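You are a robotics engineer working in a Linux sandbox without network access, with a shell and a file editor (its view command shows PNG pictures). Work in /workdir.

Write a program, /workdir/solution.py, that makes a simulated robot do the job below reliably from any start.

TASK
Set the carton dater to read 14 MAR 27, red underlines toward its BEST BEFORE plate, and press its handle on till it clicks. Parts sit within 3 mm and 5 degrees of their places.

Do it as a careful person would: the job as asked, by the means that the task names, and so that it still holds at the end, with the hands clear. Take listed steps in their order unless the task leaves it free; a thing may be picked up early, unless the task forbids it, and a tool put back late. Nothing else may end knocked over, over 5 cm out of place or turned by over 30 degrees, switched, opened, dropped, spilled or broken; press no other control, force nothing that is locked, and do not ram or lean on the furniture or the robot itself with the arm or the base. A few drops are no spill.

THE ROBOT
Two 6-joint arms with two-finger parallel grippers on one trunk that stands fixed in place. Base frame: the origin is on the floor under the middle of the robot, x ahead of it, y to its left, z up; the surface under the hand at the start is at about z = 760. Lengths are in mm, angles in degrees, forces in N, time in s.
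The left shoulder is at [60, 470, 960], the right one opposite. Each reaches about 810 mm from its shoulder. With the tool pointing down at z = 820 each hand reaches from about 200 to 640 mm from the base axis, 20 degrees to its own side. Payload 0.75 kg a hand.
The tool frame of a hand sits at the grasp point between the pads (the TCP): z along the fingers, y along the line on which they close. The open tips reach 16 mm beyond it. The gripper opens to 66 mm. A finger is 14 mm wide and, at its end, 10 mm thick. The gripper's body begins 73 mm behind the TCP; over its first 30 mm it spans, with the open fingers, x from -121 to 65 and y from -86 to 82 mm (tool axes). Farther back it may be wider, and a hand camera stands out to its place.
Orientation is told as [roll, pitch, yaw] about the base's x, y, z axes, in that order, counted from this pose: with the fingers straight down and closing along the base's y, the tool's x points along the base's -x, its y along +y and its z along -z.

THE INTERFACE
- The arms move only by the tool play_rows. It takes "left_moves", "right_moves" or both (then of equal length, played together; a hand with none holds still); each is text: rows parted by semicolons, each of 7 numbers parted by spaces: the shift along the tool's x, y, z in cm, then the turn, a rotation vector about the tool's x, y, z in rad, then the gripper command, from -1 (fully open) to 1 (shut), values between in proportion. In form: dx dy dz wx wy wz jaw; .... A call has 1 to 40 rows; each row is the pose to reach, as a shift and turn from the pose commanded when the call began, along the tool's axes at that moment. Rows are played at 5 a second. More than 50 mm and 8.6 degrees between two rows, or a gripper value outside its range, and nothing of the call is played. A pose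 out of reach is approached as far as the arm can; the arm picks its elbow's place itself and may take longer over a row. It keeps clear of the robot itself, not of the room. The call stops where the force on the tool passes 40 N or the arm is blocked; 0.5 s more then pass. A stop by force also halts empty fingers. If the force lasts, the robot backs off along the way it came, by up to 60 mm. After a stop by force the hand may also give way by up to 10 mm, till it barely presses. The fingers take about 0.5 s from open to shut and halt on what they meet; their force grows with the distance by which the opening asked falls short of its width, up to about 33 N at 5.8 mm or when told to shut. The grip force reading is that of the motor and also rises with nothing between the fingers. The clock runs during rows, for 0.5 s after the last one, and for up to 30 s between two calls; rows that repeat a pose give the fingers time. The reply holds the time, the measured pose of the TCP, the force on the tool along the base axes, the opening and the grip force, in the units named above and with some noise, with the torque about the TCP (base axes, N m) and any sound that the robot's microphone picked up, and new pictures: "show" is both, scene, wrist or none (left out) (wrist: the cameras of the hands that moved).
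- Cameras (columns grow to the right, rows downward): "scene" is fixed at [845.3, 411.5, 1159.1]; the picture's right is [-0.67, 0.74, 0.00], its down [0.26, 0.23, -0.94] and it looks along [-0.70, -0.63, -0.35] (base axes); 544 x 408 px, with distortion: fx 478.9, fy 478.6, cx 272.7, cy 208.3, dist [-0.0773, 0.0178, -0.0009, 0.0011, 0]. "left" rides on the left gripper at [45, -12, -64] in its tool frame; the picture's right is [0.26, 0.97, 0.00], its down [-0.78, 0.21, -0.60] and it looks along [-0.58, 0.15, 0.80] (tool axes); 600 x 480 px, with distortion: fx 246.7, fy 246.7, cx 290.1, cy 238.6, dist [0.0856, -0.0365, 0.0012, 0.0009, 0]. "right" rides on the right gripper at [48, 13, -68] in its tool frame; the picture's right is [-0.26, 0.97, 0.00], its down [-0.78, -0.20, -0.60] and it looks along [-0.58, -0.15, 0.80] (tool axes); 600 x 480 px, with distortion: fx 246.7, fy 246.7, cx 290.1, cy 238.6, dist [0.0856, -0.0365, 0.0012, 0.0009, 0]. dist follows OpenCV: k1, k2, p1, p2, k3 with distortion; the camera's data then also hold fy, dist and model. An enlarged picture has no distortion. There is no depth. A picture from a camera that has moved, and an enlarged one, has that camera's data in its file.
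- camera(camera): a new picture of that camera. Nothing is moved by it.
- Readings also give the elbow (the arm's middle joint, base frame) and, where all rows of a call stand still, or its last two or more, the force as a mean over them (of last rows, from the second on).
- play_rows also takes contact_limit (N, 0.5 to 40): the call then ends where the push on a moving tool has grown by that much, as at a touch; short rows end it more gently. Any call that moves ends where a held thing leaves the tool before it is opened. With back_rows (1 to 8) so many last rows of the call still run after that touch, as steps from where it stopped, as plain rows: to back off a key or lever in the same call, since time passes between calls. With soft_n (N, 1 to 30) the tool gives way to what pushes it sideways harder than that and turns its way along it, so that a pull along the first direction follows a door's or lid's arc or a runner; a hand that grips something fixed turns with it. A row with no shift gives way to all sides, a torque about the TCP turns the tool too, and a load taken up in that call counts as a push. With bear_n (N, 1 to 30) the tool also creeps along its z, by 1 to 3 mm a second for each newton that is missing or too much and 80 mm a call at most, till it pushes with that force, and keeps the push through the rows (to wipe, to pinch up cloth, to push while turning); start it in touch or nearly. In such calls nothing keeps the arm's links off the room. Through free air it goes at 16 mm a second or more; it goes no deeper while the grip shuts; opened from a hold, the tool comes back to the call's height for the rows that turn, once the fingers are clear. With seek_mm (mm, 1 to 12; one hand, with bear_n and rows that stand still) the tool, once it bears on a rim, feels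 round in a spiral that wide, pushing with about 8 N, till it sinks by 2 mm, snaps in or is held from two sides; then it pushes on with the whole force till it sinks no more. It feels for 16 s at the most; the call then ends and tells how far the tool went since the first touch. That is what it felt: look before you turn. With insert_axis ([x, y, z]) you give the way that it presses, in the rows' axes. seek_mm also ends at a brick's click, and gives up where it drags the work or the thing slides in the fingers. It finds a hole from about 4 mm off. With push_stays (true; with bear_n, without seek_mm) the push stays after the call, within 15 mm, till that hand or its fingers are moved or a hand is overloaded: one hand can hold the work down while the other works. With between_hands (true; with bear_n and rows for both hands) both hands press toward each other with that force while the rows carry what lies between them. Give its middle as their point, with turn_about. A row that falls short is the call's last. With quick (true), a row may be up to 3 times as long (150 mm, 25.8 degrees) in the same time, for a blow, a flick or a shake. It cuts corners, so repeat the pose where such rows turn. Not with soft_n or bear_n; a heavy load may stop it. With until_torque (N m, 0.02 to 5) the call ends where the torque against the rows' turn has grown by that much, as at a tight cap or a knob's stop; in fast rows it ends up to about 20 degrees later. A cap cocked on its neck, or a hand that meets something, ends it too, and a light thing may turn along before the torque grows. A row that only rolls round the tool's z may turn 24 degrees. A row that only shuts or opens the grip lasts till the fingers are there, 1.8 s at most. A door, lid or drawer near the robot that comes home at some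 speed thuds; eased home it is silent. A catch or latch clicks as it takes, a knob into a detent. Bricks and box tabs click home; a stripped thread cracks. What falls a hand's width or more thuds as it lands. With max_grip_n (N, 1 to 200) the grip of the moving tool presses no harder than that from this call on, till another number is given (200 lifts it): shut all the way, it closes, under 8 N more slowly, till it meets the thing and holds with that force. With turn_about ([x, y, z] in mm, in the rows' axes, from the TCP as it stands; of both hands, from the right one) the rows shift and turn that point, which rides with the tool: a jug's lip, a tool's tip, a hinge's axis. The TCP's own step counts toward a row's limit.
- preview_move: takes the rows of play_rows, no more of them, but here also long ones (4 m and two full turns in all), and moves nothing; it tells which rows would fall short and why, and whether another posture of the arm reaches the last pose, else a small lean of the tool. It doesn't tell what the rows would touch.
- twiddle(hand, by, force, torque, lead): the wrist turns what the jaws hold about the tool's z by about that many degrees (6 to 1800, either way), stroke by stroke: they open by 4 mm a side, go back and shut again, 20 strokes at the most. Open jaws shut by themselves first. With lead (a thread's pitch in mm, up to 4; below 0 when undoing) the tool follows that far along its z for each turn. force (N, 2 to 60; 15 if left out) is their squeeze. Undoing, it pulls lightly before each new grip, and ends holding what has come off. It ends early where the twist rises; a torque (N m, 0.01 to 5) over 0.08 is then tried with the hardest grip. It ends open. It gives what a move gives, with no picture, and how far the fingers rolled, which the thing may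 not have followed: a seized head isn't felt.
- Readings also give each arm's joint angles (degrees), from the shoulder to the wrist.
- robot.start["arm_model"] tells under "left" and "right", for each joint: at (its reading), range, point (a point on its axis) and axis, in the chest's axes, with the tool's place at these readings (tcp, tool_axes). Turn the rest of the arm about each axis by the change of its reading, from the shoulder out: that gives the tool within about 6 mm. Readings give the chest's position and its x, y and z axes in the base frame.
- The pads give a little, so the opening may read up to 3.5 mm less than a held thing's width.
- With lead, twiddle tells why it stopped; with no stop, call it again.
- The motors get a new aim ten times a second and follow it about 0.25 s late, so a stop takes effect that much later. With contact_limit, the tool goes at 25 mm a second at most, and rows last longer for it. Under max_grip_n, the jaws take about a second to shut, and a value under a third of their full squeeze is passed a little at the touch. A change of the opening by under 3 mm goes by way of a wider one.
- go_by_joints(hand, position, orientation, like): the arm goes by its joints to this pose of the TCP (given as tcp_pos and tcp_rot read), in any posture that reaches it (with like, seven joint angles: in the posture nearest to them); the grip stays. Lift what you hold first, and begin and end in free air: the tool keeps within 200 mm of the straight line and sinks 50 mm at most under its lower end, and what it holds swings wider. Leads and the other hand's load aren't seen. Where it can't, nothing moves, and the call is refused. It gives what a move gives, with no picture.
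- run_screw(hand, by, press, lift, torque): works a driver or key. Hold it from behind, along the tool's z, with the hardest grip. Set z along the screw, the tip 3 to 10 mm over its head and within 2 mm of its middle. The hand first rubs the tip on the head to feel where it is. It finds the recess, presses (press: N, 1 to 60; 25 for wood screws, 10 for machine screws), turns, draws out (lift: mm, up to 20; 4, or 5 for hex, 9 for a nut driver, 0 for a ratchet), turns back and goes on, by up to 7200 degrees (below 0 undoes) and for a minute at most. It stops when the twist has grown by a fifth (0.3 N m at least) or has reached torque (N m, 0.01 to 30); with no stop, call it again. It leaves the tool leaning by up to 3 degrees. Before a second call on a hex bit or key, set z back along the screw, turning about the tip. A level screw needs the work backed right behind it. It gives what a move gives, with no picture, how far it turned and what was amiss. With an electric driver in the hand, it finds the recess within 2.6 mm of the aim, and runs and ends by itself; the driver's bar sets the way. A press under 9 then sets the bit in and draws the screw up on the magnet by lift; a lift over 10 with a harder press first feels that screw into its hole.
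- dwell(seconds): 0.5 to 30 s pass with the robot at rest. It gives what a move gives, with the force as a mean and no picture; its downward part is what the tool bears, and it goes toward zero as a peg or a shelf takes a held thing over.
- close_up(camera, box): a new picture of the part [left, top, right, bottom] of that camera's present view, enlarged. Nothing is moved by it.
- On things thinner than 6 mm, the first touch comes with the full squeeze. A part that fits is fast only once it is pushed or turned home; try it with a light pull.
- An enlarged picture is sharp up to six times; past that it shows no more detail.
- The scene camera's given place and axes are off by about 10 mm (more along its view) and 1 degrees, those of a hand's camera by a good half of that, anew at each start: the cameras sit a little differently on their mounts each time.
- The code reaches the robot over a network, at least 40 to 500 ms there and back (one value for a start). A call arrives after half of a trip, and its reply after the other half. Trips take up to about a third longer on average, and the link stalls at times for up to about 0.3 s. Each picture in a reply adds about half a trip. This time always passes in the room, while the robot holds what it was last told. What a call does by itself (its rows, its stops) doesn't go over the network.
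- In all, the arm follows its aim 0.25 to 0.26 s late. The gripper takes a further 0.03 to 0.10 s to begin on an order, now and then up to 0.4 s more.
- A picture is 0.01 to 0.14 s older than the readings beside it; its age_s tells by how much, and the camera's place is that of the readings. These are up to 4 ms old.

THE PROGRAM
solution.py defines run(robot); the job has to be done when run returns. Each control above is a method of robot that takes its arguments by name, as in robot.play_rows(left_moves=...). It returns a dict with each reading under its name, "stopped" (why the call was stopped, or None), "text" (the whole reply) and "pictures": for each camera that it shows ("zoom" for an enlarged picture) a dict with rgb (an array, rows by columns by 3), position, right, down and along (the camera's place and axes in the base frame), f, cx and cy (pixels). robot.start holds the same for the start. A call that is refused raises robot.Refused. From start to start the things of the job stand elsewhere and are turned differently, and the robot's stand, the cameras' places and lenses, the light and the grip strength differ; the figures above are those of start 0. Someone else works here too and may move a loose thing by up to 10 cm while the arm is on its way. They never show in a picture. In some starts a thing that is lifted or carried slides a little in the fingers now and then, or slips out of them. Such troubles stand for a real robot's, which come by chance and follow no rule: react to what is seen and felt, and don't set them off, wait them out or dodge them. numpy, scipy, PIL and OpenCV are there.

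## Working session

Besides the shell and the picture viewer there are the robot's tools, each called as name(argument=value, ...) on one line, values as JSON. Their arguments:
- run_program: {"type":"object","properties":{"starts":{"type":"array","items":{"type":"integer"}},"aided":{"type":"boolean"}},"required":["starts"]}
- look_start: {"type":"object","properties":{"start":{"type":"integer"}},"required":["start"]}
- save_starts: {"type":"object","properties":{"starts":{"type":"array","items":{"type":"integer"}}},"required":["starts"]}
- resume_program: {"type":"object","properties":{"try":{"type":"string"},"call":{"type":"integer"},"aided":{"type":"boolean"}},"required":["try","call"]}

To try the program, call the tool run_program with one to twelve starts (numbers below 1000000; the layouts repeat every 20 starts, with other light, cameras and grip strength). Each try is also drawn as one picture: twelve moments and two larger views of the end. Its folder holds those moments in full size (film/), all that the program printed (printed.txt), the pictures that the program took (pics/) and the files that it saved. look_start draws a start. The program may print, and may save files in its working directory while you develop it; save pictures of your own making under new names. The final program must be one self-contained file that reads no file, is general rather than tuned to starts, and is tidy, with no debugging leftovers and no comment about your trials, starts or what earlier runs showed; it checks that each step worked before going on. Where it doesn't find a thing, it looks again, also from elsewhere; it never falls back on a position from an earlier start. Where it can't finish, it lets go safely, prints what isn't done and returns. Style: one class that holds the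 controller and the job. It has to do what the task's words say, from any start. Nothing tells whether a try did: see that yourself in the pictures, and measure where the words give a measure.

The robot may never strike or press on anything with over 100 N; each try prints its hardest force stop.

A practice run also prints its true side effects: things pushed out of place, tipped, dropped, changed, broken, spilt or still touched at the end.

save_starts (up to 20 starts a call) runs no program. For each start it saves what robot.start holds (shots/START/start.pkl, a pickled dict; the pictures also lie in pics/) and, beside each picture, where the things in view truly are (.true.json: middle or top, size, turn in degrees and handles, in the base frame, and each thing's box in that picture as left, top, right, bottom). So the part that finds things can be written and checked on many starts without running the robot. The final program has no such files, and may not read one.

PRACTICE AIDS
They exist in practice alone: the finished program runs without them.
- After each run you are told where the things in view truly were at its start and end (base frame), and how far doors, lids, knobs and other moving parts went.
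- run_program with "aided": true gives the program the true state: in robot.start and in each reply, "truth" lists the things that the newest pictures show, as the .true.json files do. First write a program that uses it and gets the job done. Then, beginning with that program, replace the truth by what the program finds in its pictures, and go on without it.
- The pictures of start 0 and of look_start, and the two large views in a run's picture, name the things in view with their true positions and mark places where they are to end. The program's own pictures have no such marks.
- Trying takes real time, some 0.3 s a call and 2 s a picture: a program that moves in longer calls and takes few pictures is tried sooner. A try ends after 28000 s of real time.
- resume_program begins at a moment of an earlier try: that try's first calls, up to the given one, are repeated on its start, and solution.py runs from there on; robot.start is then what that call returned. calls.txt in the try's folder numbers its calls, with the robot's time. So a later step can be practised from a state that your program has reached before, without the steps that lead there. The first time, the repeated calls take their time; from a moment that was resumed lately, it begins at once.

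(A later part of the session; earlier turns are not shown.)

```bash
cd /workdir; cat src/e_job.py
```

```text
    # ---------------------------------------------------------------------------- planning

    def cost(self, arm, name, where, grip):
        """How bad it is to take or leave a part here with this grip: 100 or more if it will not do."""
        tips = where @ grip
        cost = (lean(tips @ DOWN) / 18) ** 2
        if cost > 10:
            return 200.0
        cost += max(self.strain(arm, tips), self.strain(arm, raised(tips, 50)))
        if cost < 100:
            points = apply(tips, np.r_[hand_points(breadth(name, grip)), hand_points(OPENING)])
            room = min([points[:, 2].min() - TABLE] + [gap(points, *other) for other in self.known(name)])
            cost += 100 * (room < 0.5) + max(0, 3.5 - room) ** 2
        return cost

    def fitting_cost(self, arm, name, grip):
        return min(self.cost(arm, name, place, grip) for place in self.places(name))

    def ways(self, name):
        """Every way of holding a part, with the cost of getting it from there into its place."""
        ways = [SimpleNamespace(arm=arm, grip=grip, drawback=drawback, cost=self.fitting_cost(arm, name, grip))
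                for arm in self.arms for grip, drawback in grips(name)]
        limit = min(way.cost + way.drawback for way in ways) + RELAY
        if limit > 100:
            raise RuntimeError(f"neither hand reaches the place of part {name}")
        for way in ways:
            way.direct = way.cost < limit
            way.cost = min(way.cost, limit) + way.drawback
        return ways, limit

    def best_way(self, name, where, ways):
        """The cheapest way of taking a part that stands here, and its whole cost."""
        best, least = None, 100.0
        for way in sorted(ways, key=lambda way: way.cost):
            if way.cost < least:
                cost = way.cost + self.cost(way.arm, name, where, way.grip)
                best, least = (way, cost) if cost < least else (best, least)
        return best, least

    def choose_spot(self, arm):
        """A free place on the table from which the held part can be taken on to the frame."""
        name = arm.holds
        ways = [way for way in self.ways(name)[0] if way.direct]

        def crowding(points):
            room = min([gap(points, *other) for other in self.known()]
                       + [size(points[:, :2] - spot).min() - 20 for spot in self.taken_spots])
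            return 100 * (room < 20 or points[:, 0].min() < self.brink - 5) + (max(0, 55 - room) / 12) ** 2

        spots = [flat(x, y, TABLE + SHAPES[name].height)
                 for x in np.arange(self.brink + 15, 460, 20) for y in range(-240, 241, 20)]
        spots.sort(key=lambda spot: crowding(spot[None, :3, 3] - (0, 0, 20))
                   + sum(max(0, size(spot[:3, 3] - SHOULDER[hand]) - 500) / 25 for hand in HANDS))
        best, least = None, 100.0
        for where in (spot @ flat(0, 0, 0, yaw) for spot in spots[:14] for yaw in range(0, 360, 30)):
            cost = crowding(apply(where, corners(SHAPES[name].boxes))) + self.cost(arm, name, where, inv(arm.hold))
            if cost < least:
                cost += self.best_way(name, where, ways)[1]
                best, least = (where, cost) if cost < least else (best, least)
        if best is None:
            raise RuntimeError(f"there is no free place for part {name}")
        return best

    def order(self):
        """The blocks in an order that leaves the camera a free view of each pocket."""
        way = min(self.ways("MAR")[0], key=lambda way: way.cost)
        return DATE if way.grip[0, 0] > 0 else DATE[::-1]

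    # ---------------------------------------------------------------------------- handling

    def grips_part(self, arm):
        return abs(self.reply[arm.hand + "_grip_width"] + 1 - breadth(arm.holds, inv(arm.hold))) < 3

    def take(self, arm, name, grip):
        self.set_jaws(arm, OPENING)
        for height, grid, margin in ((45, NEARBY, 14), (17, NEARBY, 8)):
            self.travel(arm, raised(self.things[name] @ grip, height))
            self.observe(arm, self.look_at(arm, corners(SHAPES[name].boxes), self.things[name], margin), name, grid)
        goal = self.things[name] @ grip
        if self.lower(arm, goal, 8) > 4:
            raise RuntimeError(f"the fingers did not get down beside part {name}")
        self.line_up(arm, goal)
        arm.holds, arm.hold = name, inv(self.tips(arm)) @ self.things.pop(name)
        arm.nearness, arm.catches = 0.0, 0
        self.set_jaws(arm, 0.0)
        if not self.grips_part(arm):
            raise RuntimeError(f"the fingers did not close on part {name}")
        self.move(arm, raised(self.tips(arm), 30), step=8.0, free=False)
        self.check_hold(arm)

    def seat(self, arm, where, entry):
        """Lowers the held part to a pose, most exactly at the height of entry; tells how high it stays."""
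        foot = apply(arm.hold, (0, 0, -SHAPES[arm.holds].height))
        return self.lower(arm, where @ inv(arm.hold), entry, foot, 3.5)

    def release(self, arm):
        """Opens the fingers, lifts the hand off, and notes where the part should now stand."""
        name, arm.holds = arm.holds, None
        self.things[name] = levelled(self.tips(arm) @ arm.hold)
        self.set_jaws(arm, OPENING)
        self.move(arm, raised(self.tips(arm), 32))

    def put_down(self, arm):
        name, where = arm.holds, self.choose_spot(arm)
        self.travel(arm, raised(where, CLEAR_HEIGHT - TABLE) @ inv(arm.hold))
        self.check_hold(arm)
        ground = apply(where, offsets((84 if name == "handle" else 33, 3), (33, 3))[:, :3, 3]) * (1, 1, 0) + (0, 0, TABLE)
        if not self.is_free(arm, self.view_of(arm, self.photograph(arm, ground)), ground):
            self.taken_spots.append(where[:2, 3])
            raise RuntimeError("the place on the table is taken")
        self.move(arm, raised(where, 10) @ inv(arm.hold), step=20.0)
        if self.seat(arm, raised(where, -1.5), 1.5) > 6:
            self.taken_spots.append(where[:2, 3])
            raise RuntimeError(f"part {name} did not come down on the table")
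        self.release(arm)

    def aside(self, arm, name, tips):
        """The shift of the hand by which its camera sees the frame's plate past the handle."""
        across = self.things["frame"][:3, 1]
        offset = (self.eye(arm, tips) - tips)[:3, 3] @ across
        return pose(across * (name == "handle") * max(0, 14 + 1.5 * offset))

    def look_at_place(self, arm, name):
        """An enlarged view of a part's place and of the frame around it."""
        reach = 66 if name == "handle" else 42
        around = [(x, y, z) for x in (-reach, reach) for y in (-30, 18) for z in (0, HEAD)]
        return self.look_at(arm, around, self.things["frame"] @ pose((SEATS[name][0][0, 3], 0, 0)), 0)

    def insert(self, arm):
        name = arm.holds
        entry = PEG if name == "handle" else SHANK
        index = np.argmin([self.cost(arm, name, place, inv(arm.hold))
                           + size(self.aside(arm, name, place @ inv(arm.hold))[:3, 3]) / 10 for place in self.places(name)])

        def above(height):
            return raised(self.places(name)[index], entry + height) @ inv(arm.hold)

        shift = self.aside(arm, name, above(0))
        self.travel(arm, shift @ above(26))
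        self.check_hold(arm)
        self.observe(arm, self.look_at_place(arm, name), "frame", NEARBY)
        self.travel(arm, shift @ above(7))
        self.observe(arm, self.look_at_place(arm, name), "frame", CLOSE_BY)
        if size(shift[:3, 3]) > 2:
            self.move(arm, above(7))
        self.check_hold(arm)
        trial = pose(RING[3 * arm.catches % 8] * 1.2 * (arm.catches > 1))
        short = self.seat(arm, trial @ self.places(name)[index], entry - 0.5)
        if short > entry - 4:
            arm.catches += 1
            arm.nearness = min(2.0, arm.nearness + max(0, short - entry - 0.4))
            raise RuntimeError(f"part {name} caught on the rim")
        if name == "handle":
            self.press(arm, above(-entry))
        self.release(arm)
        if size(shift[:3, 3]) > 2:
            self.move(arm, shift @ self.tips(arm))
        self.inspect(arm, name)

    def press(self, arm, goal):
        """Pushes down ever harder till the handle clicks."""
        for depth in (8, 14, 20, 26, 32):
            if not self.clicked:
                self.move(arm, raised(goal, -depth), step=5.0, free=False)
        self.move(arm, self.tips(arm), free=False)
        if not self.clicked:
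            raise RuntimeError("the handle did not click")

    def inspect(self, arm, name):
        """Checks that a part sits in its place, and if so counts it as fitted."""
        view = self.look_at(arm, corners(SHAPES[name].boxes), self.things[name], 8)
        fit = self.track(arm, view, name, self.things[name], NEARBY, (8, 8, 8, 2, 2, 8))
        if fit.score < 0.65:
            self.lose(name)
        self.things[name] = fit.pose
        self.observe(arm, self.look_at_place(arm, name), "frame", NEARBY)
        error = min((twist(inv(place) @ fit.pose) for place in self.places(name)), key=size)
        print("   error", error)
        if size(error[:3]) > 2.2 or size(error[3:]) > 4:
            raise RuntimeError(f"part {name} does not sit in its place")
        del self.things[name]
        self.fitted.append(name)

    def recover(self):
        """After a mishap: lets go of what is not properly held, and lifts the hands clear."""
        for arm in self.arms:
            if arm.holds and self.clicked:
                self.release(arm)
            elif arm.holds and not self.grips_part(arm):
                self.traces[arm.holds], arm.holds = self.tips(arm)[:3, 3], None
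                self.set_jaws(arm, OPENING)
            rise = CLEAR_HEIGHT - self.lowest(arm, self.tips(arm))
            if rise > 5:
                self.move(arm, raised(self.tips(arm), rise), free=False)

    def advance(self, name):
        """Takes the next step toward getting a part into its place."""
        holder = next((arm for arm in self.arms if arm.holds == name), None)
        if "frame" not in self.things:
            self.search("frame")
        elif holder and self.fitting_cost(holder, name, inv(holder.hold)) < self.ways(name)[1] + 3:
            self.insert(holder)
        elif holder:
            self.put_down(holder)
        elif name not in self.things:
            self.search(name)
        else:
            way = self.best_way(name, self.things[name], self.ways(name)[0])[0]
            if way is None:
                raise RuntimeError(f"part {name} cannot be taken where it is")
            self.take(way.arm, name, way.grip)

    def persist(self, step, done):
        """Repeats a step till it is done, and gives up after too many mishaps."""
        mishaps = 0
        while not done():
            try:
                step()
            except RuntimeError as mishap:
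                print(f"Trouble: {mishap}")
                mishaps += 1
                if mishaps > 9:
                    raise
                with contextlib.suppress(RuntimeError):
                    self.recover()

    def withdraw(self):
        """Puts down whatever is still held, and takes both hands away."""
        for arm in self.arms:
            for _ in range(4):
                with contextlib.suppress(RuntimeError):
                    self.recover()
                    if arm.holds:
                        self.put_down(arm)
                    self.park(arm)
                    break

    def run(self):
        try:
            self.persist(self.calibrate, lambda: self.brink is not None)
            for name in ("handle", "MAR"):
                self.persist(lambda: self.search(name), lambda: name in self.things)
            for name in self.order() + ("handle",):
                self.persist(lambda: self.advance(name), lambda: name in self.fitted or self.clicked)
        except RuntimeError as failure:
            print(f"Giving up: {failure}")
        self.withdraw()
        missing = [name for name in DATE + ("handle",) if name not in self.fitted]
        if missing:
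            print(f"Not done: not seen to sit in the frame: {', '.join(missing)}.")
        else:
            print("The dater reads 14 MAR 27 and its handle has clicked on.")


def run(robot):
    Dater(robot).run()
```

```bash
cd /workdir; cat src/b_shapes.py
```

```text
# ------------------------------------------------------------------------------------- parts
# A part's origin is the middle of its top. Its edges are rows of twelve numbers: a point, the
# edge's direction, the way out across it, and a mix of colours that grows along that way (zeros
# where the background is unknown).

TABLE = 760.0
DATE = ("1", "4", "MAR", "2", "7")
POCKETS = [np.array([x, 6.0, 0.0]) for x in (-44, -22, 0, 22, 44)]
HEAD, SHANK, PEG = 14.5, 16.5, 10.0
BRIGHTER, LESS_RED, ANY = (0.33, 0.34, 0.33), (-0.4, 0.7, 0.3), (0, 0, 0)
GLYPHS = {  # outlines in tenths of a mm; holes run the other way round
    "1": "-12,100 -52,73 -52,49 -12,73 -12,-39 -53,-39 -53,-62 59,-62 59,-39 21,-39 21,100",
    "2": "-34,95 -50,80 -58,56 -26,54 -23,65 -8,77 3,77 17,70 20,50 8,31 -31,-3 -50,-23 -60,-40 -60,-62 "
         "56,-62 56,-37 -22,-37 -14,-25 32,13 45,29 54,57 48,82 33,95 14,102 -12,101",
    "3": "-6,102 -27,98 -43,89 -54,75 -60,57 -28,55 -23,68 -8,77 5,77 16,70 21,58 19,46 4,34 -19,33 -19,8 "
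         "5,8 18,2 24,-8 22,-27 11,-36 -5,-38 -22,-31 -29,-15 -62,-18 -56,-37 -42,-53 -22,-62 5,-64 "
         "36,-56 55,-34 56,-6 46,10 19,22 35,27 52,48 53,64 48,81 36,93 18,100",
    "4": "11,70 11,-6 -38,-6 | 42,100 6,100 -64,-6 -64,-29 11,-29 11,-62 42,-62 42,-29 65,-29 65,-6 42,-6",
    "7": "55,100 -58,100 -58,74 25,74 -5,30 -21,-2 -31,-34 -34,-62 0,-62 3,-32 12,-1 26,29 55,75",
    "9": "-6,77 6,76 15,70 23,49 18,28 -1,18 -18,23 -26,43 -22,66 | -7,102 -35,94 -50,80 -58,57 -58,32 "
         "-46,9 -22,-5 6,-2 24,11 20,-21 12,-34 0,-39 -16,-36 -26,-23 -56,-27 -49,-45 -22,-63 0,-64 "
         "27,-56 46,-35 56,0 57,35 50,69 41,85 19,99",
    "MAR": "3,32 11,9 -5,9 | 46,31 66,31 70,27 70,21 65,17 46,17 | -29,39 -42,39 -54,1 -66,39 -80,39 "
           "-80,-11 -71,-11 -71,26 -58,-11 -51,-11 -38,26 -38,-11 -29,-11 | -3,39 -21,-11 -11,-11 -7,2 "
           "13,2 18,-11 28,-11 9,39 | 36,39 36,-11 46,-11 46,9 59,9 71,-11 82,-11 69,10 76,14 80,21 "
           "80,29 77,35 67,39",
    "MAY": "9,32 17,9 1,9 | -25,40 -39,40 -52,1 -65,40 -79,40 -79,-13 -70,-13 -70,26 -56,-13 -48,-13 "
           "-34,26 -34,-13 -25,-13 | 16,40 3,40 -17,-13 -6,-13 -1,1 20,1 25,-13 35,-13 | 83,40 72,40 "
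           "58,17 45,40 34,40 53,9 53,-13 63,-13 63,9",
}
LETTERS = {
    "B": "0,0 49,0 63,5 71,13 73,22 68,37 56,44 64,50 68,61 66,72 59,80 45,84 0,84 | 17,52 17,71 41,71 48,68 "
         "51,61 49,55 44,52 | 17,14 17,37 45,37 52,34 55,26 53,18 46,14",
    "E": "0,0 67,0 67,14 17,14 17,35 61,35 61,49 17,49 17,71 64,71 64,84 0,84",
    "F": "0,0 17,0 17,30 60,30 60,44 17,44 17,71 61,71 61,84 0,84",
    "O": "42,-2 64,4 78,17 84,42 78,67 64,80 42,86 20,80 6,67 0,42 6,17 20,4 | 42,12 27,17 19,28 17,42 19,57 "
         "27,68 42,73 56,68 64,57 66,42 64,28 56,17",
    "R": "0,0 17,0 17,32 37,32 56,0 75,0 54,35 67,44 71,59 66,76 47,84 0,84 | 17,46 17,71 45,71 54,64 54,53 46,46",
    "T": "26,0 44,0 44,71 70,71 70,84 0,84 0,71 26,71",
}
LETTERING = zip("BETBEFORE", (-42.06, -33.39, -18.02, -6.68, 1.97, 9.97, 17.0, 26.68, 35.35))


def rectangle(left, right, front, back):
    return np.array([(left, front), (right, front), (right, back), (left, back)], float)


def outlines(text):
    return [np.array([corner.split(",") for corner in outline.split()], float) * 0.1003 for outline in text.split("|")]


def edge(start, end, out, colours, step):
    start, end = np.array(start, float), np.array(end, float)
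    count = max(1, int(size(end - start) / step))
    along = (np.arange(count)[:, None] + 1) / (count + 1)
    return np.c_[start + along * (end - start), np.tile(np.r_[unit(end - start), out, colours], (count, 1))]


def outline_edges(corners, colours, step, height=0.0):
    """The edges of a flat figure whose corners run anticlockwise."""
    corners = np.c_[corners, np.full(len(corners), height)]
    return np.vstack([edge(a, b, unit(np.cross(b - a, (0, 0, 1))), colours, step)
                      for a, b in zip(corners, np.roll(corners, -1, axis=0))])


def box(low, high, radius=0.0, colours=None, wooden=False):
    """A box with rounded edges; its outline is fitted only if colours are given."""
    return SimpleNamespace(low=np.array(low, float), high=np.array(high, float), radius=radius,
                           colours=colours, wooden=wooden)


def shape(marks, boxes, step, details=()):
    marks = np.vstack([np.zeros((0, 12)), *marks])
    return SimpleNamespace(marks=marks, fine_marks=np.vstack([marks, *details]), boxes=boxes, step=step,
                           height=-min(part.low[2] for part in boxes))


UNDERLINE = rectangle(-7.22, 7.22, -10.31, -8.75)
RUBBER = outline_edges(rectangle(-6.5, 6.5, -8.5, 8.5), LESS_RED, 1.0, -HEAD - SHANK)
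BLOCK_BOXES = [box((-10.1, -13.12, -13.8), (10.1, 13.12, 0), 1.4, ANY, wooden=True),
               box((-8.05, -10.05, -28.6), (8.05, 10.05, -10), 0.4, ANY, wooden=True),
               box((-6.8, -8.8, -HEAD - SHANK), (6.8, 8.8, -28.6))]
SHAPES = {name: shape([outline_edges(UNDERLINE, LESS_RED, 0.6), RUBBER]
                      + [outline_edges(corners, BRIGHTER, 0.6) for corners in outlines(GLYPHS[name])],
                      BLOCK_BOXES, 1.0) for name in GLYPHS}
SHAPES["frame"] = shape(
    [outline_edges(rectangle(-50, 50, -28, -13.05), LESS_RED, 1.5, 0.2)]
    + [outline_edges(rectangle(-8.77, 8.77, -10.8, 10.8) + pocket[:2], BRIGHTER, 1.5) for pocket in POCKETS],
    [box((-80, -30, -18), (80, 30, 0)), box((-72, 2, 0), (-64, 10, PEG)), box((64, 2, 0), (72, 10, PEG))], 1.5,
    [outline_edges(corners + (x, -24.75), -np.array(LESS_RED), 1.3, 0.2)
     for letter, x in LETTERING for corners in outlines(LETTERS[letter])])
SHAPES["case"] = shape([], [box((-88, -58, -14), (88, 58, 0), 0.5, BRIGHTER)], 3.0)
SHAPES["handle"] = shape([], [
    box((-60, -9.85, -19.2), (60, 9.85, 0), 4.5, (-1, 1, 0)),
    box((-53.7, -4.8, -47), (-44.4, 4.8, -19), 0.5, BRIGHTER), box((44.4, -4.8, -47), (53.7, 4.8, -19), 0.5, BRIGHTER),
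    box((-78, -14, -52.1), (78, 14, -46.8), 0.3, (1, -0.5, 0)),
    box((-78, -18, -67.1), (-58.2, 18, -52.5), 0.5, BRIGHTER), box((58.2, -18, -67.1), (78, 18, -52.5), 0.5, BRIGHTER),
], 1.5)
SEATS = {name: [pose(pocket + (0, 0, HEAD))] for name, pocket in zip(DATE, POCKETS)}  # places in the frame
SEATS["handle"] = [flat(0, 6, SHAPES["handle"].height, yaw) for yaw in (0, 180)]


def frame_with(names):
    """The shape of the frame with these blocks in it."""
    frame, head = SimpleNamespace(**vars(SHAPES["frame"])), BLOCK_BOXES[0]
    for seat in (SEATS[name][0][:3, 3] for name in names if name in DATE):
        frame.boxes = frame.boxes + [box(head.low + seat, head.high + seat, wooden=True)]
        frame.marks = np.r_[frame.marks, outline_edges(UNDERLINE + seat[:2], LESS_RED, 2.5, HEAD)]
    return frame


def corners(boxes, margin=0.0):
    return np.array([corner for part in boxes
                     for corner in itertools.product(*zip(part.low - margin, part.high + margin))])


def gap(points, form, where):
    """How near the points come to a part."""
    points = apply(inv(where), points)
    return min(size(np.maximum(np.maximum(part.low - points, points - part.high), 0)).min()
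               for part in form.boxes)


def silhouette(part, eye, step, creases):
    """The outline of a box as it is seen from the eye, and if asked the creases within it."""
    low, high = part.low + part.radius, part.high - part.radius
    edges = [np.zeros((0, 12))]
    for axis in range(3):
        across = np.eye(3)[[(axis + 1) % 3, (axis + 2) % 3]]
        for signs in itertools.product((-1, 1), repeat=2):
            faces = across * np.array(signs)[:, None]
            start = np.where(faces.sum(0) > 0, high, low)
            facing = faces @ (eye - start) > part.radius
            if facing[0] != facing[1] or (creases and facing[0]):
                out = unit(np.cross(np.eye(3)[axis], eye - start))
                out *= np.sign(out @ faces.sum(0))
                start = start + part.radius * (unit(faces.sum(0)) if facing.all() else out)
                edges.append(edge(start, start + (high - low) * np.eye(3)[axis], out, part.colours, step))
    return np.vstack(edges)


def behind(part, eye, points, margin):
    """Which points a box, grown by the margin, hides from the eye."""
    rays = points - eye + 1e-9
    near, far = (part.low - margin - eye) / rays, (part.high + margin - eye) / rays
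    entry, leave = np.minimum(near, far).max(1), np.maximum(near, far).min(1)
    return (entry < leave) & (entry < 1) & (leave > 0)


def visible_edges(form, where, view, others=(), fine=True):
    """The edges of a part that neither it nor one of the others, (shape, pose), hides."""
    eye = apply(inv(where), view.pose[:3, 3])
    groups = [(None, form.fine_marks if fine else form.marks)]
    groups += [(part, silhouette(part, eye, form.step, part.wooden and lean(where) > 50))
               for part in form.boxes if part.colours is not None]
    edges = np.vstack([rows[~np.any([behind(part, eye, rows[:, :3], -0.1 if owner is None else 0.3)
                                     & (part is not owner) for part in form.boxes], axis=0)]
                       for owner, rows in groups])
    for other, other_pose in others:
        for part in other.boxes:
            edges = edges[~behind(part, apply(inv(other_pose), view.pose[:3, 3]),
                                  apply(inv(other_pose) @ where, edges[:, :3]), 0.6)]
    return edges


def finger_lines(width, length):
    """For each finger, the four corners of its outline in the frame of the tips."""
    for side in (1, -1):
        far = np.array([-4.98, side * (width - 0.26) / 2, 0])
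        near = far + (9.96, side * 1.46, 0)
        yield side, np.array([far + length * np.array([-0.32, side * 0.08, -1]), far, near,
                              near + length * np.array([0.22, side * 0.40, -1])])


def finger_edges(width):
    edges = []
    for side, (far_root, far, near, near_root) in finger_lines(width, 20):
        edges += [edge(far, far + (9.96, 0, 0), (0, -side, 1), BRIGHTER, 0.8),
                  edge(far, far_root, (0, -side, 0), BRIGHTER, 1.4),
                  edge(near, near_root, (1, 0, 1), BRIGHTER, 1.4)]
    return np.vstack(edges)
```

```bash
cd /workdir; cat src/c_vision.py
```

```text
# ------------------------------------------------------------------------------------ vision
# A view has an image, a focal length, a centre, a pose, and a mask of what the fingers hide.


def pixels(view, points):
    """Where points, given in the camera's frame, fall in the picture."""
    return points[..., :2] / np.maximum(points[..., 2:], 1.0) * view.focal + view.centre


def project(view, points):
    return pixels(view, apply(inv(view.pose), points))


def on_plane(view, spots, height):
    """The points at this height that these pixels show."""
    rays = np.c_[(spots - view.centre) / view.focal, np.ones(len(spots))] @ view.pose[:3, :3].T
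    return view.pose[:3, 3] + rays * (height - view.pose[2, 3]) / np.minimum(rays[:, 2:], -0.05)


def sample(image, spots, outside=0.0):
    spots = np.clip(spots, -1e4, 1e4).astype(np.float32)
    return cv2.remap(image, spots[..., 0], spots[..., 1], cv2.INTER_LINEAR, borderValue=(outside,) * 3)


def blind(view, spots):
    return sample(view.mask, spots[None], 1.0)[0] > 0


def finger_mask(view, tips, width):
    mask = np.zeros(view.image.shape[:2], np.float32)
    for side, corners in finger_lines(width - 1.5, 60):
        corners = np.r_[corners + (0, 0, 1.0), [(-40, side * 80, -60)]]
        cv2.fillConvexPoly(mask, cv2.convexHull(project(view, apply(tips, corners)).astype(np.int32)), 1.0)
    mask[:3] = mask[-3:] = mask[:, :3] = mask[:, -3:] = 1.0
    return mask


def edge_normals(view, seen, edges):
    """The edges' pixels, and in the picture their directions and their ways out."""
    spots = pixels(view, apply(seen, edges[:, :3]))
    along = unit(pixels(view, apply(seen, edges[:, :3] + 0.1 * edges[:, 3:6])) - spots)
    out = pixels(view, apply(seen, edges[:, :3] + 0.1 * edges[:, 6:9])) - spots
    normals = along[:, ::-1] * (-1, 1)
    return spots, along, normals * np.sign((out * normals).sum(1))[:, None]


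def strength(change, colours):
    return np.where(colours.any(-1), (change * colours).sum(-1), 0.6 * size(change))


def best_offsets(view, where, edges, grid, blur):
    """The part's pose after each offset of the grid, those first whose edges fit the picture best."""
    seen = inv(view.pose) @ where
    edges = edges[::1 + len(edges) // 160]
    sigma = max(0.8, blur * view.focal / max(seen[2, 3], 30.0))
    smooth = cv2.GaussianBlur(view.image, (0, 0), sigma)
    normals = edge_normals(view, seen, edges)[2]
    moved = seen @ grid
    spots = pixels(view, edges[:, :3] @ moved[:, :3, :3].transpose(0, 2, 1) + moved[:, None, :3, 3])
    change = sum(sample(cv2.Sobel(smooth, cv2.CV_32F, 1 - axis, axis) * (1 - view.mask[..., None]), spots)
                 * normals[:, axis, None] for axis in (0, 1))
    scores = np.clip(strength(change * sigma / 8, edges[:, 9:]), -6, 12).mean(1)
    return where @ grid[np.argsort(-scores)[:20]]


def seek_edges(view, seen, edges, reach):
    """Looks across each edge, up to reach pixels, for the step of colour that it stands for."""
    spots, along, normals = edge_normals(view, seen, edges)
    steps = np.arange(-np.ceil(reach) - 2, np.ceil(reach) + 2.01, 0.5)
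    line = spots[:, None] + steps[:, None] * normals[:, None]
    profile = sum(sample(view.image, line + shift * along[:, None]) for shift in (-1, 0, 1)) / 3
    slope = strength((profile[:, 4:] + profile[:, 3:-1] - profile[:, 1:-3] - profile[:, :-4]) / 3,
                     edges[:, None, 9:])
    before, here, after, steps = slope[:, :-2], slope[:, 1:-1], slope[:, 2:], steps[3:-3]
    peaks = (here >= before) & (here > after) & (here > 3.0)
    merit = peaks * np.sqrt(abs(here)) * np.exp(-0.5 * (steps / reach) ** 2)
    best = (np.arange(len(edges)), merit.argmax(1))
    shift = steps[best[1]] + 0.25 * (before - after)[best] / np.minimum((before - 2 * here + after)[best], -1e-6)
    found = merit.max(1) > 0
    return normals, (spots * normals).sum(1) + shift * found, found, ~blind(view, spots)


def fit_edges(view, where, edges, reaches, spread, prior=None):
    """Fits a part's pose to the picture, looking for its edges less far (in mm) in each round.

    spread tells how far, along and about the part's axes, the pose is expected to lie from the prior.
    """
    seen = inv(view.pose) @ where
    prior = seen if prior is None else inv(view.pose) @ prior
    scale = view.focal / max(np.median(apply(seen, edges[:, :3])[:, 2]), 30.0) if len(edges) else 1.0
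    if len(edges) < 12 or seen[2, 3] < 20:
        return SimpleNamespace(pose=where, score=0.0, count=0, edges=edges, good=np.zeros(len(edges), bool))
    stiffness, noise = np.diag(1 / np.square(spread)), max(0.4, 0.1 * scale)
    for reach in reaches:
        reach = max(2.0, reach * scale)
        normals, targets, found, clear = seek_edges(view, seen, edges, reach)
        for round_ in range(4):
            points = apply(seen, edges[:, :3])
            misses = targets - (pixels(view, points) * normals).sum(1)
            pull = (np.c_[normals, -(normals * points[:, :2]).sum(1) / points[:, 2]]
                    * view.focal / points[:, 2:]) @ seen[:3, :3]
            slopes = np.c_[pull, np.radians(np.cross(edges[:, :3], pull))]
            tolerance = max(1.5 * noise, 0.7 * reach / (1 + round_))
            weights = (found & clear) / (1 + (misses / tolerance) ** 2) ** 2 / (8 * noise**2)
            step = np.linalg.solve(slopes.T @ (slopes * weights[:, None]) + stiffness,
                                   slopes.T @ (weights * misses) - stiffness @ twist(inv(prior) @ seen))
            seen = seen @ pose(step[:3], step[3:])
    good = found & clear & (abs(misses) < 2.5 * noise)
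    return SimpleNamespace(pose=view.pose @ seen, score=good.sum() / max(clear.sum(), 30), count=good.sum(),
                           edges=edges, good=good)


def blobs(view, mask, height, gap):
    """The pose, length and width of each patch of the mask, taken to lie at this height."""
    mask = cv2.morphologyEx((mask & (view.mask == 0)).astype(np.uint8), cv2.MORPH_CLOSE, np.ones((gap, gap)))
    for contour in cv2.findContours(mask, cv2.RETR_EXTERNAL, cv2.CHAIN_APPROX_NONE)[0]:
        if len(contour) >= 10:
            points = on_plane(view, contour[:, 0].astype(float), height)
            (x, y), (length, width), yaw = cv2.minAreaRect(points[:, :2].astype(np.float32))
            if 150 < x < 660 and abs(y) < 640:
                yield flat(x, y, height, yaw + 90 * (length < width)), max(length, width), min(length, width)


def red_bars(view, height):
    """The poses of the red patches that may be the frame's plate or the handle's grip."""
    red, green, blue = cv2.GaussianBlur(view.image, (0, 0), 0.8).transpose(2, 0, 1) + 8
    return [where for where, length, width in blobs(view, (red > 1.5 * green) & (red > 1.5 * blue), height, 5)
            if 55 < length < 150 and 8 < width < 45]


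def rests(form, where, others):
    """Whether a part can be here: neither in the air nor in the table or in another part."""
    points = apply(where, corners(form.boxes))
    middle = apply(where, (form.boxes[0].low + form.boxes[0].high) / 2)[None]
    return -8 < points[:, 2].min() - TABLE < 42 and all(gap(middle, *other) > 3 for other in others)


def find_large(view, name, form, tilt, others=()):
    """Finds the frame by its red plate, the handle by its red grip or the case by its brown."""
    height = TABLE + form.height
    if name == "case":
        red, green, blue = cv2.GaussianBlur(view.image, (0, 0), 0.8).transpose(2, 0, 1) + 8
        brown = (red > 1.15 * green) & (red < 2.1 * green) & (green < 1.5 * blue) & (green < 135)
        guesses = [where for where, length, width in blobs(view, brown, height, 7)
                   if 130 < length < 230 and 85 < width < 155]
        grid = offsets((28, 4), (28, 4), (24, 12), (9, 3))
    else:
        guesses = red_bars(view, height)
        grid = offsets((30, 2.5), (10, 2.5), (24, 12), (4, 2))
    if name == "frame":
        guesses = [where @ flat(0, 0, 0, yaw) @ pose((0, 21, 0)) for where in guesses for yaw in (0, 180)]
    fits = []
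    for guess in guesses:
        for start in best_offsets(view, guess, visible_edges(form, guess, view, others, False), grid, 1.8)[:9:3]:
            fit = SimpleNamespace(pose=start)
            for fine, reaches in ((False, (6, 4, 2.5, 1.5)), (True, (1.0, 0.8, 0.6))):
                fit = fit_edges(view, fit.pose, visible_edges(form, fit.pose, view, others, fine), reaches,
                                (30, 30, 20, tilt, tilt, 10), start)
            if fit.score > 0.6 and fit.count > 0.55 * len(fit.edges):
                fits.append(fit)
    return max(fits, key=lambda fit: fit.count, default=None)


TOP_GRID = np.stack(np.meshgrid(np.arange(-12, 12.1, 0.5), np.arange(-15, 15.1, 0.5)), -1)


def top_pattern(name):
    """How a block's top looks in green light, two pixels to the mm."""
    canvas = np.ones((8 * 49, 8 * 37), np.float32)
    for figure in (outlines(GLYPHS[name]), [UNDERLINE]):
        cv2.fillPoly(canvas, [np.round((corners + (9, 12)) * 16 + 3.5).astype(np.int32) for corners in figure], 0.0)
    return cv2.resize(canvas, (37, 49), interpolation=cv2.INTER_AREA)


PATTERNS = {name: top_pattern(name) for name in GLYPHS}


def read_top(view, where):
    """For each glyph, how well a block's top near this pose matches it, and the pose that matches."""
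    points = apply(where, np.dstack([TOP_GRID, np.zeros(TOP_GRID.shape[:2])]))
    grain = max(apply(inv(view.pose), where[:3, 3])[2], 30.0) / view.focal
    patch = sample(cv2.GaussianBlur(view.image[..., 1], (0, 0), max(0.3, 0.2 / grain)), project(view, points))
    readings = []
    for name, pattern in PATTERNS.items():
        match = cv2.matchTemplate(patch, cv2.GaussianBlur(pattern, (0, 0), max(0.5, 1.6 * grain)),
                                  cv2.TM_CCOEFF_NORMED)
        _, score, _, (column, row) = cv2.minMaxLoc(match)
        readings.append(SimpleNamespace(name=name, score=score, pose=where @ pose((column / 2 - 3, row / 2 - 3, 0))))
    return sorted(readings, key=lambda reading: -reading.score)


def find_blocks(view):
    """Finds the blocks that stand upright by their red underlines, and reads their glyphs."""
    height = TABLE + 36
    span = int(4.5 * view.focal / (view.pose[2, 3] - height)) * 2 + 1
    redness = cv2.GaussianBlur(view.image[..., 0] - view.image[..., 1], (0, 0), 0.6)
    ridges = cv2.morphologyEx(redness, cv2.MORPH_TOPHAT, cv2.getStructuringElement(cv2.MORPH_ELLIPSE, (span, span)))
    found = []
    for level in (25, 45, 70):
        for where, length, width in blobs(view, ridges > level, height, 1):
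            if 9 < length < 19 and width < 4.5 and all(size(apply(inv(block.pose) @ where, (0, 9.5, 0))[:2]) > 22
                                                       or block.score < 0.85 for block in found):
                guesses = [where @ flat(0, 0, 0, yaw + turn) @ pose((0, 9.5, 0))
                           for yaw in (0, 180) for turn in (-5, 0, 5)]
                found.append(max((read_top(view, guess)[0] for guess in guesses), key=lambda block: block.score))
    blocks = []
    for block in sorted(found, key=lambda block: -block.score):
        if block.score > 0.8 and all(size(block.pose[:2, 3] - other.pose[:2, 3]) > 14 for other in blocks):
            blocks.append(block)
    return blocks


TUMBLES = Rotation.random(6000, random_state=0).as_matrix()
COMPASS = np.array([(np.cos(angle), np.sin(angle)) for angle in np.radians(np.arange(0, 360, 15))])
BLOCK_MIDDLE = np.array([0, 0, -14.0])
WOBBLES = np.array([pose(BLOCK_MIDDLE + 0.8 * wobble[:3], 6 * wobble[3:]) @ pose(-BLOCK_MIDDLE)
                    for wobble in np.random.default_rng(0).normal(size=(1500, 6))])


def wooden_patches(view, others):
    """The outlines of the patches that have a block's colour and size but are none of the others."""
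    red, green, blue = cv2.GaussianBlur(view.image, (0, 0), 0.8).transpose(2, 0, 1)
    wood = (red - blue > 0.13 * red + 4) & (green - blue > 0.42 * (red - blue))
    _, labels, stats, _ = cv2.connectedComponentsWithStats((red > 1.8 * green + 6).astype(np.uint8))
    rubber = stats[labels, cv2.CC_STAT_AREA] < (18 * view.focal / (view.pose[2, 3] - TABLE - 45)) ** 2
    wood = cv2.morphologyEx(((wood | rubber) & (view.mask == 0)).astype(np.uint8), cv2.MORPH_CLOSE, np.ones((5, 5)))
    for form, where in others:
        for part in (part for part in form.boxes if part.wooden):
            spots = project(view, apply(where, corners([part], 1.5)))
            cv2.fillConvexPoly(wood, cv2.convexHull(spots.astype(np.int32)), 0)
    wood = cv2.morphologyEx(wood, cv2.MORPH_OPEN, np.ones((3, 3)))
    for contour in cv2.findContours(wood, cv2.RETR_EXTERNAL, cv2.CHAIN_APPROX_NONE)[0]:
        ground = on_plane(view, contour[:, 0].astype(float), TABLE + 20)[:, :2].astype(np.float32)
        if 250 < cv2.contourArea(cv2.convexHull(ground)) < 1700:
            yield contour[:, 0].astype(float)


def tumbled_blocks(view, contour):
    """The poses of a block, well apart from each other, whose outlines come nearest to this one."""
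    rays = np.c_[(contour - view.centre) / view.focal, np.ones(len(contour))]
    facing = pose(turn=np.degrees(np.cross((0, 0, 1), unit(rays.mean(0)))))
    rays = rays @ facing[:3, :3]
    reaches = (rays[:, :2] / rays[:, 2:] @ COMPASS.T).max(0)
    points = TUMBLES @ (corners(BLOCK_BOXES, -1.0) - BLOCK_MIDDLE).T
    nearness = 1 + points[:, 2:] / size(on_plane(view, contour, TABLE + 20).mean(0) - view.pose[:3, 3])
    spans = (COMPASS @ (points[:, :2] / nearness)).max(2) + 1.1
    centring = COMPASS @ np.linalg.pinv(COMPASS)
    seen, models = reaches - reaches @ centring, spans - spans @ centring
    distances = models @ seen / (seen @ seen)
    chosen = []
    for index in np.argsort(size(models - distances[:, None] * seen))[:400]:
        if len(chosen) < 40 and all(np.sum(TUMBLES[index] * TUMBLES[other]) < 2.9 for other in chosen):
            chosen.append(index)
            shift = np.linalg.pinv(COMPASS) @ (reaches * distances[index] - spans[index])
            where = pose((*shift, distances[index]))
            where[:3, :3] = TUMBLES[index]
            yield view.pose @ facing @ where @ pose(-BLOCK_MIDDLE)


def find_fallen(view, name, others):
    """Finds a part in any pose in which it may rest on the table or on other parts."""
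    form, fits = SHAPES[name], []
    if name == "handle":
        guesses = [bar @ pose(turn=(roll, 0, 0)) @ pose((0, 0, 9.6)) for height in (15, 50)
                   for bar in red_bars(view, TABLE + height) for roll in range(-150, 151, 25)]
        grid, blur, rounds = offsets((16, 4), (6, 3), (6, 3), (6, 6)), 1.8, ((5, 3, 2), (1.2, 0.8, 0.6))
    else:
        guesses = [where for contour in wooden_patches(view, others) for where in tumbled_blocks(view, contour)]
        grid, blur, rounds = WOBBLES, 0.5, ((1.5, 1.0), (0.6, 0.4, 0.4))
    for guess in guesses:
        fit = SimpleNamespace(pose=best_offsets(view, guess, visible_edges(form, guess, view), grid, blur)[0])
        for reaches in rounds:
            fit = fit_edges(view, fit.pose, visible_edges(form, fit.pose, view, others), reaches, (10,) * 6, guess)
        if fit.score > 0.72 and fit.count > 110 and rests(form, fit.pose, others):
            fits.append(fit)
    return max(fits, key=lambda fit: fit.count * fit.score**2, default=None)
```

```bash
cd /workdir; cat src/z_debug.py src/t_drop.py; cat dev/plan.py dev/st.sh dev/sh.py; ls runs
```

```text
import pickle, time
np.set_printoptions(precision=2, suppress=True, linewidth=200)
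DBG = SimpleNamespace(views=[], fits=[], pics=0, moves=[], truth=None)


def _wrap():
    C = Dater
    follow, view_of, photograph = C.follow, C.view_of, C.photograph

    def f(self, arm, path, free=True):
        q0 = self.joints(arm); tr = arm.trail.copy()
        follow(self, arm, path, free)
        q = self.joints(arm)
        e = self.tips_at(arm, q)[:3, 3] - self.tips_at(arm, path[-1])[:3, 3]
        DBG.moves.append((self.reply['clock'], arm.hand, q0, np.array(path), q, tr, free, self.reply[arm.hand + '_wrist_force']))
        if VERBOSE:
            print('   mv %.1f' % self.reply['clock'], arm.hand[0], len(path), 'd', self.tips_at(arm, path[-1])[:3, 3] - self.tips_at(arm, q0)[:3, 3], 'err', e, 'dq', q - path[-1], '' if free else ('F', self.reply[arm.hand + '_wrist_force']))
    C.follow = f

    nudge = C.nudge

    def nd(self, arm, turn, free=True):
        q0 = self.joints(arm)
        nudge(self, arm, turn, free)
        q = self.joints(arm); P = lambda j: (self.tips_at(arm, j) @ pose((0, 0, 20)))[:3, 3]
        if VERBOSE:
            print('   nd %.1f' % self.reply['clock'], arm.hand[0], 'd', P(q0 + turn) - P(q0), 'err', P(q) - P(q0 + turn), 'spin %.2f' % (q - q0 - turn)[5], '' if free else ('F', self.reply[arm.hand + '_wrist_force']))
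    C.nudge = nd

    def ph(self, arm, points=None):
        p = photograph(self, arm, points); DBG.pics += 1; p['n'] = DBG.pics
        return p
    C.photograph = ph

    def vo(self, arm, p):
        v = view_of(self, arm, p); v.n = p['n']
        DBG.views.append(dict(n=p['n'], hand=arm.hand, focal=v.focal, centre=v.centre, pose=v.pose, tips=v.tips, joints=v.joints, balance=arm.balance, width=self.reply[arm.hand + '_grip_width'], things=dict(self.things), holds=arm.holds, hold=arm.hold, clock=self.reply['clock'], camera=arm.camera, mount=arm.mount))
        return v
    C.view_of = vo
    track = C.track
    play = C.play

    def pl(self, arm, commands, **k):
        try:
            play(self, arm, commands, **k)
        finally:
            odd = [l for l in self.reply['text'].split('\n') if not l.startswith(('left_', 'right_', 'chest', 'clock', 'left joints allow', 'right joints allow'))]
            if odd: print('   TEXT', self.reply['clock'], odd, repr(self.reply.get('heard')), repr(self.reply['stopped']))
    C.play = pl

    def tk(self, arm, view, name, guess, *a, **k):
        fit = track(self, arm, view, name, guess, *a, **k)
        DBG.fits.append((view.n, name, fit))
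        print('  pic', view.n, 'track', name, 'score %.2f n %d' % (fit.score, fit.count), 'moved', twist(inv(guess) @ fit.pose), 'at', fit.pose[:3, 3], '%.1f' % heading(fit.pose))
        return fit
    C.track = tk
    for n in [n for n in ('calibrate', 'search', 'take', 'put_down', 'insert', 'seat', 'press', 'recover', 'inspect', 'choose_spot', 'release', 'lower') if hasattr(C, n)]:
        def mk(n, g):
            def w(self, *a, **k):
                print('%.1f' % self.reply['clock'], '>>', n, [x.hand if hasattr(x, 'hand') else x if isinstance(x, str) else twist(x) if getattr(x, 'shape', 0) == (4, 4) else '.' for x in a])
                r = g(self, *a, **k)
                if n == 'calibrate':
                    for arm in self.arms: print(arm.hand, 'offsets', arm.offsets, 'mount', arm.mount, 'cam', arm.camera[:3, 3], 'bal', arm.balance)
                    for sg in self.sightings: print('  ', sg.arm.hand, sg.mark.name, sg.mark.pose[:2, 3], self.disagreement(sg))
                    print({k: (v[:3, 3], round(heading(v), 1)) for k, v in self.things.items()})
                if isinstance(r, (bool, np.bool_, float)): print('   ->', r)
                return r
            setattr(C, n, w)
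        mk(n, getattr(C, n))


VERBOSE = True
_print = print
_LOG = []


def print(*a):
    line = ' '.join(str(x) for x in a); _LOG.append(line)
    if line.startswith(('Trouble', 'Giving', 'Not done', 'The dater', '   TEXT')): _print(line[:230])


_wrap()
_run = run


def run(robot):
    try:
        _run(robot)
    finally:
        open('log.txt', 'w').write('\n'.join(_LOG))
        pickle.dump(vars(DBG), open('dbg.pkl', 'wb'))


def _drop(d, arm, target, speed, height):
    start = d.tips(arm)
    start = raised(start, TABLE + height - d.lowest(arm, start))
    d.move(arm, start, 20.0)
    way = unit(np.r_[target - start[:2, 3], 0])
    goal = start.copy(); goal[:2, 3] = target + way[:2] * 10
    if d.strain(arm, goal) > 50:
        goal = d.vantage(arm, np.r_[target, TABLE], 200); goal[:3, 3] = np.r_[target, start[2, 3] + 5]
    d.move(arm, pose(-way * 50) @ goal, 40.0)
    n = max(3, int(60 / speed))
    cmds = [d.aim(arm, d.solve(arm, pose(-way * (50 - 60 * (k + 1) / n)) @ goal)) for k in range(n)]
    origin = inv(forward(arm.hand, arm.command))
    steps = [twist(origin @ forward(arm.hand, c)) for c in cmds + cmds[-1:] * 2]
    text = "; ".join(" ".join(f"{v:.5f}" for v in (*s[:3] / 10, *np.radians(s[3:]), 1 if k < n - 3 else -1)) for k, s in enumerate(steps))
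    d.reply = d.robot.play_rows(**{arm.hand + "_moves": text}, show="none")
    arm.command, arm.holds, arm.width = cmds[-1], None, 66.0
    print('   TEXT drop', d.reply.get('heard'), d.reply['stopped'])


def _run(robot):
    d = Dater(robot); d.calibrate(); d.search('handle'); d.search('MAR')
    rng = np.random.default_rng(int(abs(d.things['frame'][0, 3]) * 10))
    F, C = d.things['frame'], d.things['case']
    mid = (F[:2, 3] + C[:2, 3]) / 2
    targets = [mid + (-50, 0), mid + (50, 0), C[:2, 3] + (0, -30), mid + (0, -10), F[:2, 3] + (-20, 0), C[:2, 3] + (-20, 20), F[:2, 3] + (30, 0), F[:2, 3]]
    log = []
    for k, (name, target) in enumerate(zip(("1", "4", "MAR", "2", "7", "9", "3", "handle"), targets)):
        try:
            if name not in d.things: continue
            c, arm, grip = min(((d.cost(a, name, d.things[name], g) + dr + d.cost(a, name, pose(np.r_[target - d.things[name][:2, 3], 30]) @ d.things[name], g), a, g) for a in d.arms for g, dr in grips(name)), key=lambda t: t[0])
            d.take(arm, name, grip)
            _drop(d, arm, target, (8, 15, 25)[k % 3], 85 if k < 6 else 45)
            for dist, turn, rad in ((250, 0, 140), (200, 70, 100), (200, -70, 100)):
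                point = np.r_[target, TABLE + 15]
                tips = d.vantage(arm, point, dist, turn)
                if tips is not None:
                    d.travel(arm, tips)
                    p = d.photograph(arm, point + rad * RING); d.view_of(arm, p)
                    print('   TEXT pic', p['n'], name)
        except RuntimeError as e:
            print('Trouble', e); d.recover()
    d.withdraw()
import sys,pickle,json,glob,time
exec(''.join(open('/workdir/src/'+f).read() for f in('a_geo.py','b_shapes.py','c_vision.py','d_ctrl.py','e_job.py')))
np.set_printoptions(precision=0,suppress=True,linewidth=200)
NM={'dater frame':'frame','dater handle':'handle','type case':'case','march block':'MAR','may block':'MAY','digit one block':'1','digit two block':'2','digit three block':'3','digit four block':'4','digit seven block':'7','digit nine block':'9'}
def truth(s):
    T={}
    for f in glob.glob(f'/workdir/shots/{s}/pics/*.true.json'):
        for t in json.load(open(f))['things']:
            if t['name'] in NM: n=NM[t['name']];T[n]=flat(*t['centre'][:2],778 if n=='frame' else t['foot_top_z'][1],t['yaw'])
    return T
def dater(s):
    d=Dater(SimpleNamespace(start=pickle.load(open(f'/workdir/shots/{s}/start.pkl','rb'))));d.things=truth(s);d.brink=min(apply(w,corners(n))[:,0].min() for n,w in d.things.items());return d
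def gs(g): return 'y%d t%d d%d'%(round(np.degrees(np.arctan2(-g[0,1],g[1,1])))%360,round(np.degrees(np.arcsin(-g[2,0]))),-g[2,3])
if __name__=='__main__':
  for s in (map(int,sys.argv[1:]) if sys.argv[1:] else [s for s in range(20) if s!=5]):
    d=dater(s);t0=time.time();print('==',s,'frame',d.things['frame'][:2,3],round(heading(d.things['frame'])),'handle',d.things['handle'][:2,3],round(heading(d.things['handle'])))
    for name in d.order()+('handle',):
        line=name+':'
        for leg in range(3):
            ways,limit=d.ways(name);way,c=d.best_way(name,d.things[name],ways)
            if way is None: line+=' NO WAY';break
            arm=way.arm;line+=' %s[%s] pick %.1f'%(arm.hand[0],gs(way.grip),d.cost(arm,name,d.things[name],way.grip));d.things.pop(name);arm.holds,arm.hold=name,inv(way.grip)
            if way.direct: line+=' fit %.1f'%d.fitting_cost(arm,name,way.grip);arm.holds=None;d.fitted.append(name);break
            w=d.choose_spot(arm);line+=' put %s %d %.1f'%(w[:2,3],heading(w),d.cost(arm,name,w,way.grip));d.things[name]=w;arm.holds=None
        if name in('1','MAR','7','handle') or 'NO' in line or 'd7' in line: print('   ',line)
    print('    %.1fs'%(time.time()-t0))
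#!/bin/sh
# short story of tries
for r in "$@"; do for d in /workdir/runs/$r*; do echo "== $(basename $d)"; grep -E ">> (take|put_down|insert|search|press)|Trouble|error|TEXT|Not done|The dater" $d/log.txt | sed -E "s/, array.*//; s/^([0-9]+)\.[0-9] >> /\1 /; s/\['left'/L/; s/\['right'/R/; s/[][',]//g; s/  +/ /g; s/Trouble:/!!/" | cut -c1-90 | tr '\n' '|' | cut -c1-2500; echo; done; done
from lib import *
import sys
D=load(sys.argv[1]);ns=[int(a) for a in sys.argv[2:]]
L=[]
for n in ns:
    v=getview(D,n);v.image=(v.image.clip(0,255)/255)**.8*255
    im=draw(v,[f for m,_,f in D.fits if m==n],1,False);cv2.putText(im,str(n),(5,22),0,.8,(0,255,255),2);L.append(im)
c=min(3,len(L)) if len(L)<=9 else 4
sheet(L,'a.png',c,600 if c<4 else 480,480 if c<4 else 384)
002_start1
003_start0
004_start0
005_start0
005_start1
005_start2
006_start2
006_start4
007_start4
008_start0
008_start1
009_start1
010_start0
011_start0
011_start1
012_start0
012_start1
012_start2
013_start0
013_start2
013_start3
014_start0
014_start2
014_start3
014_start4
014_start7
014_start8
015_start1
015_start10
015_start11
015_start12
015_start13
015_start14
015_start4
015_start6
015_start7
015_start9
016_start4
016_start7
017_start21
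017_start26
```

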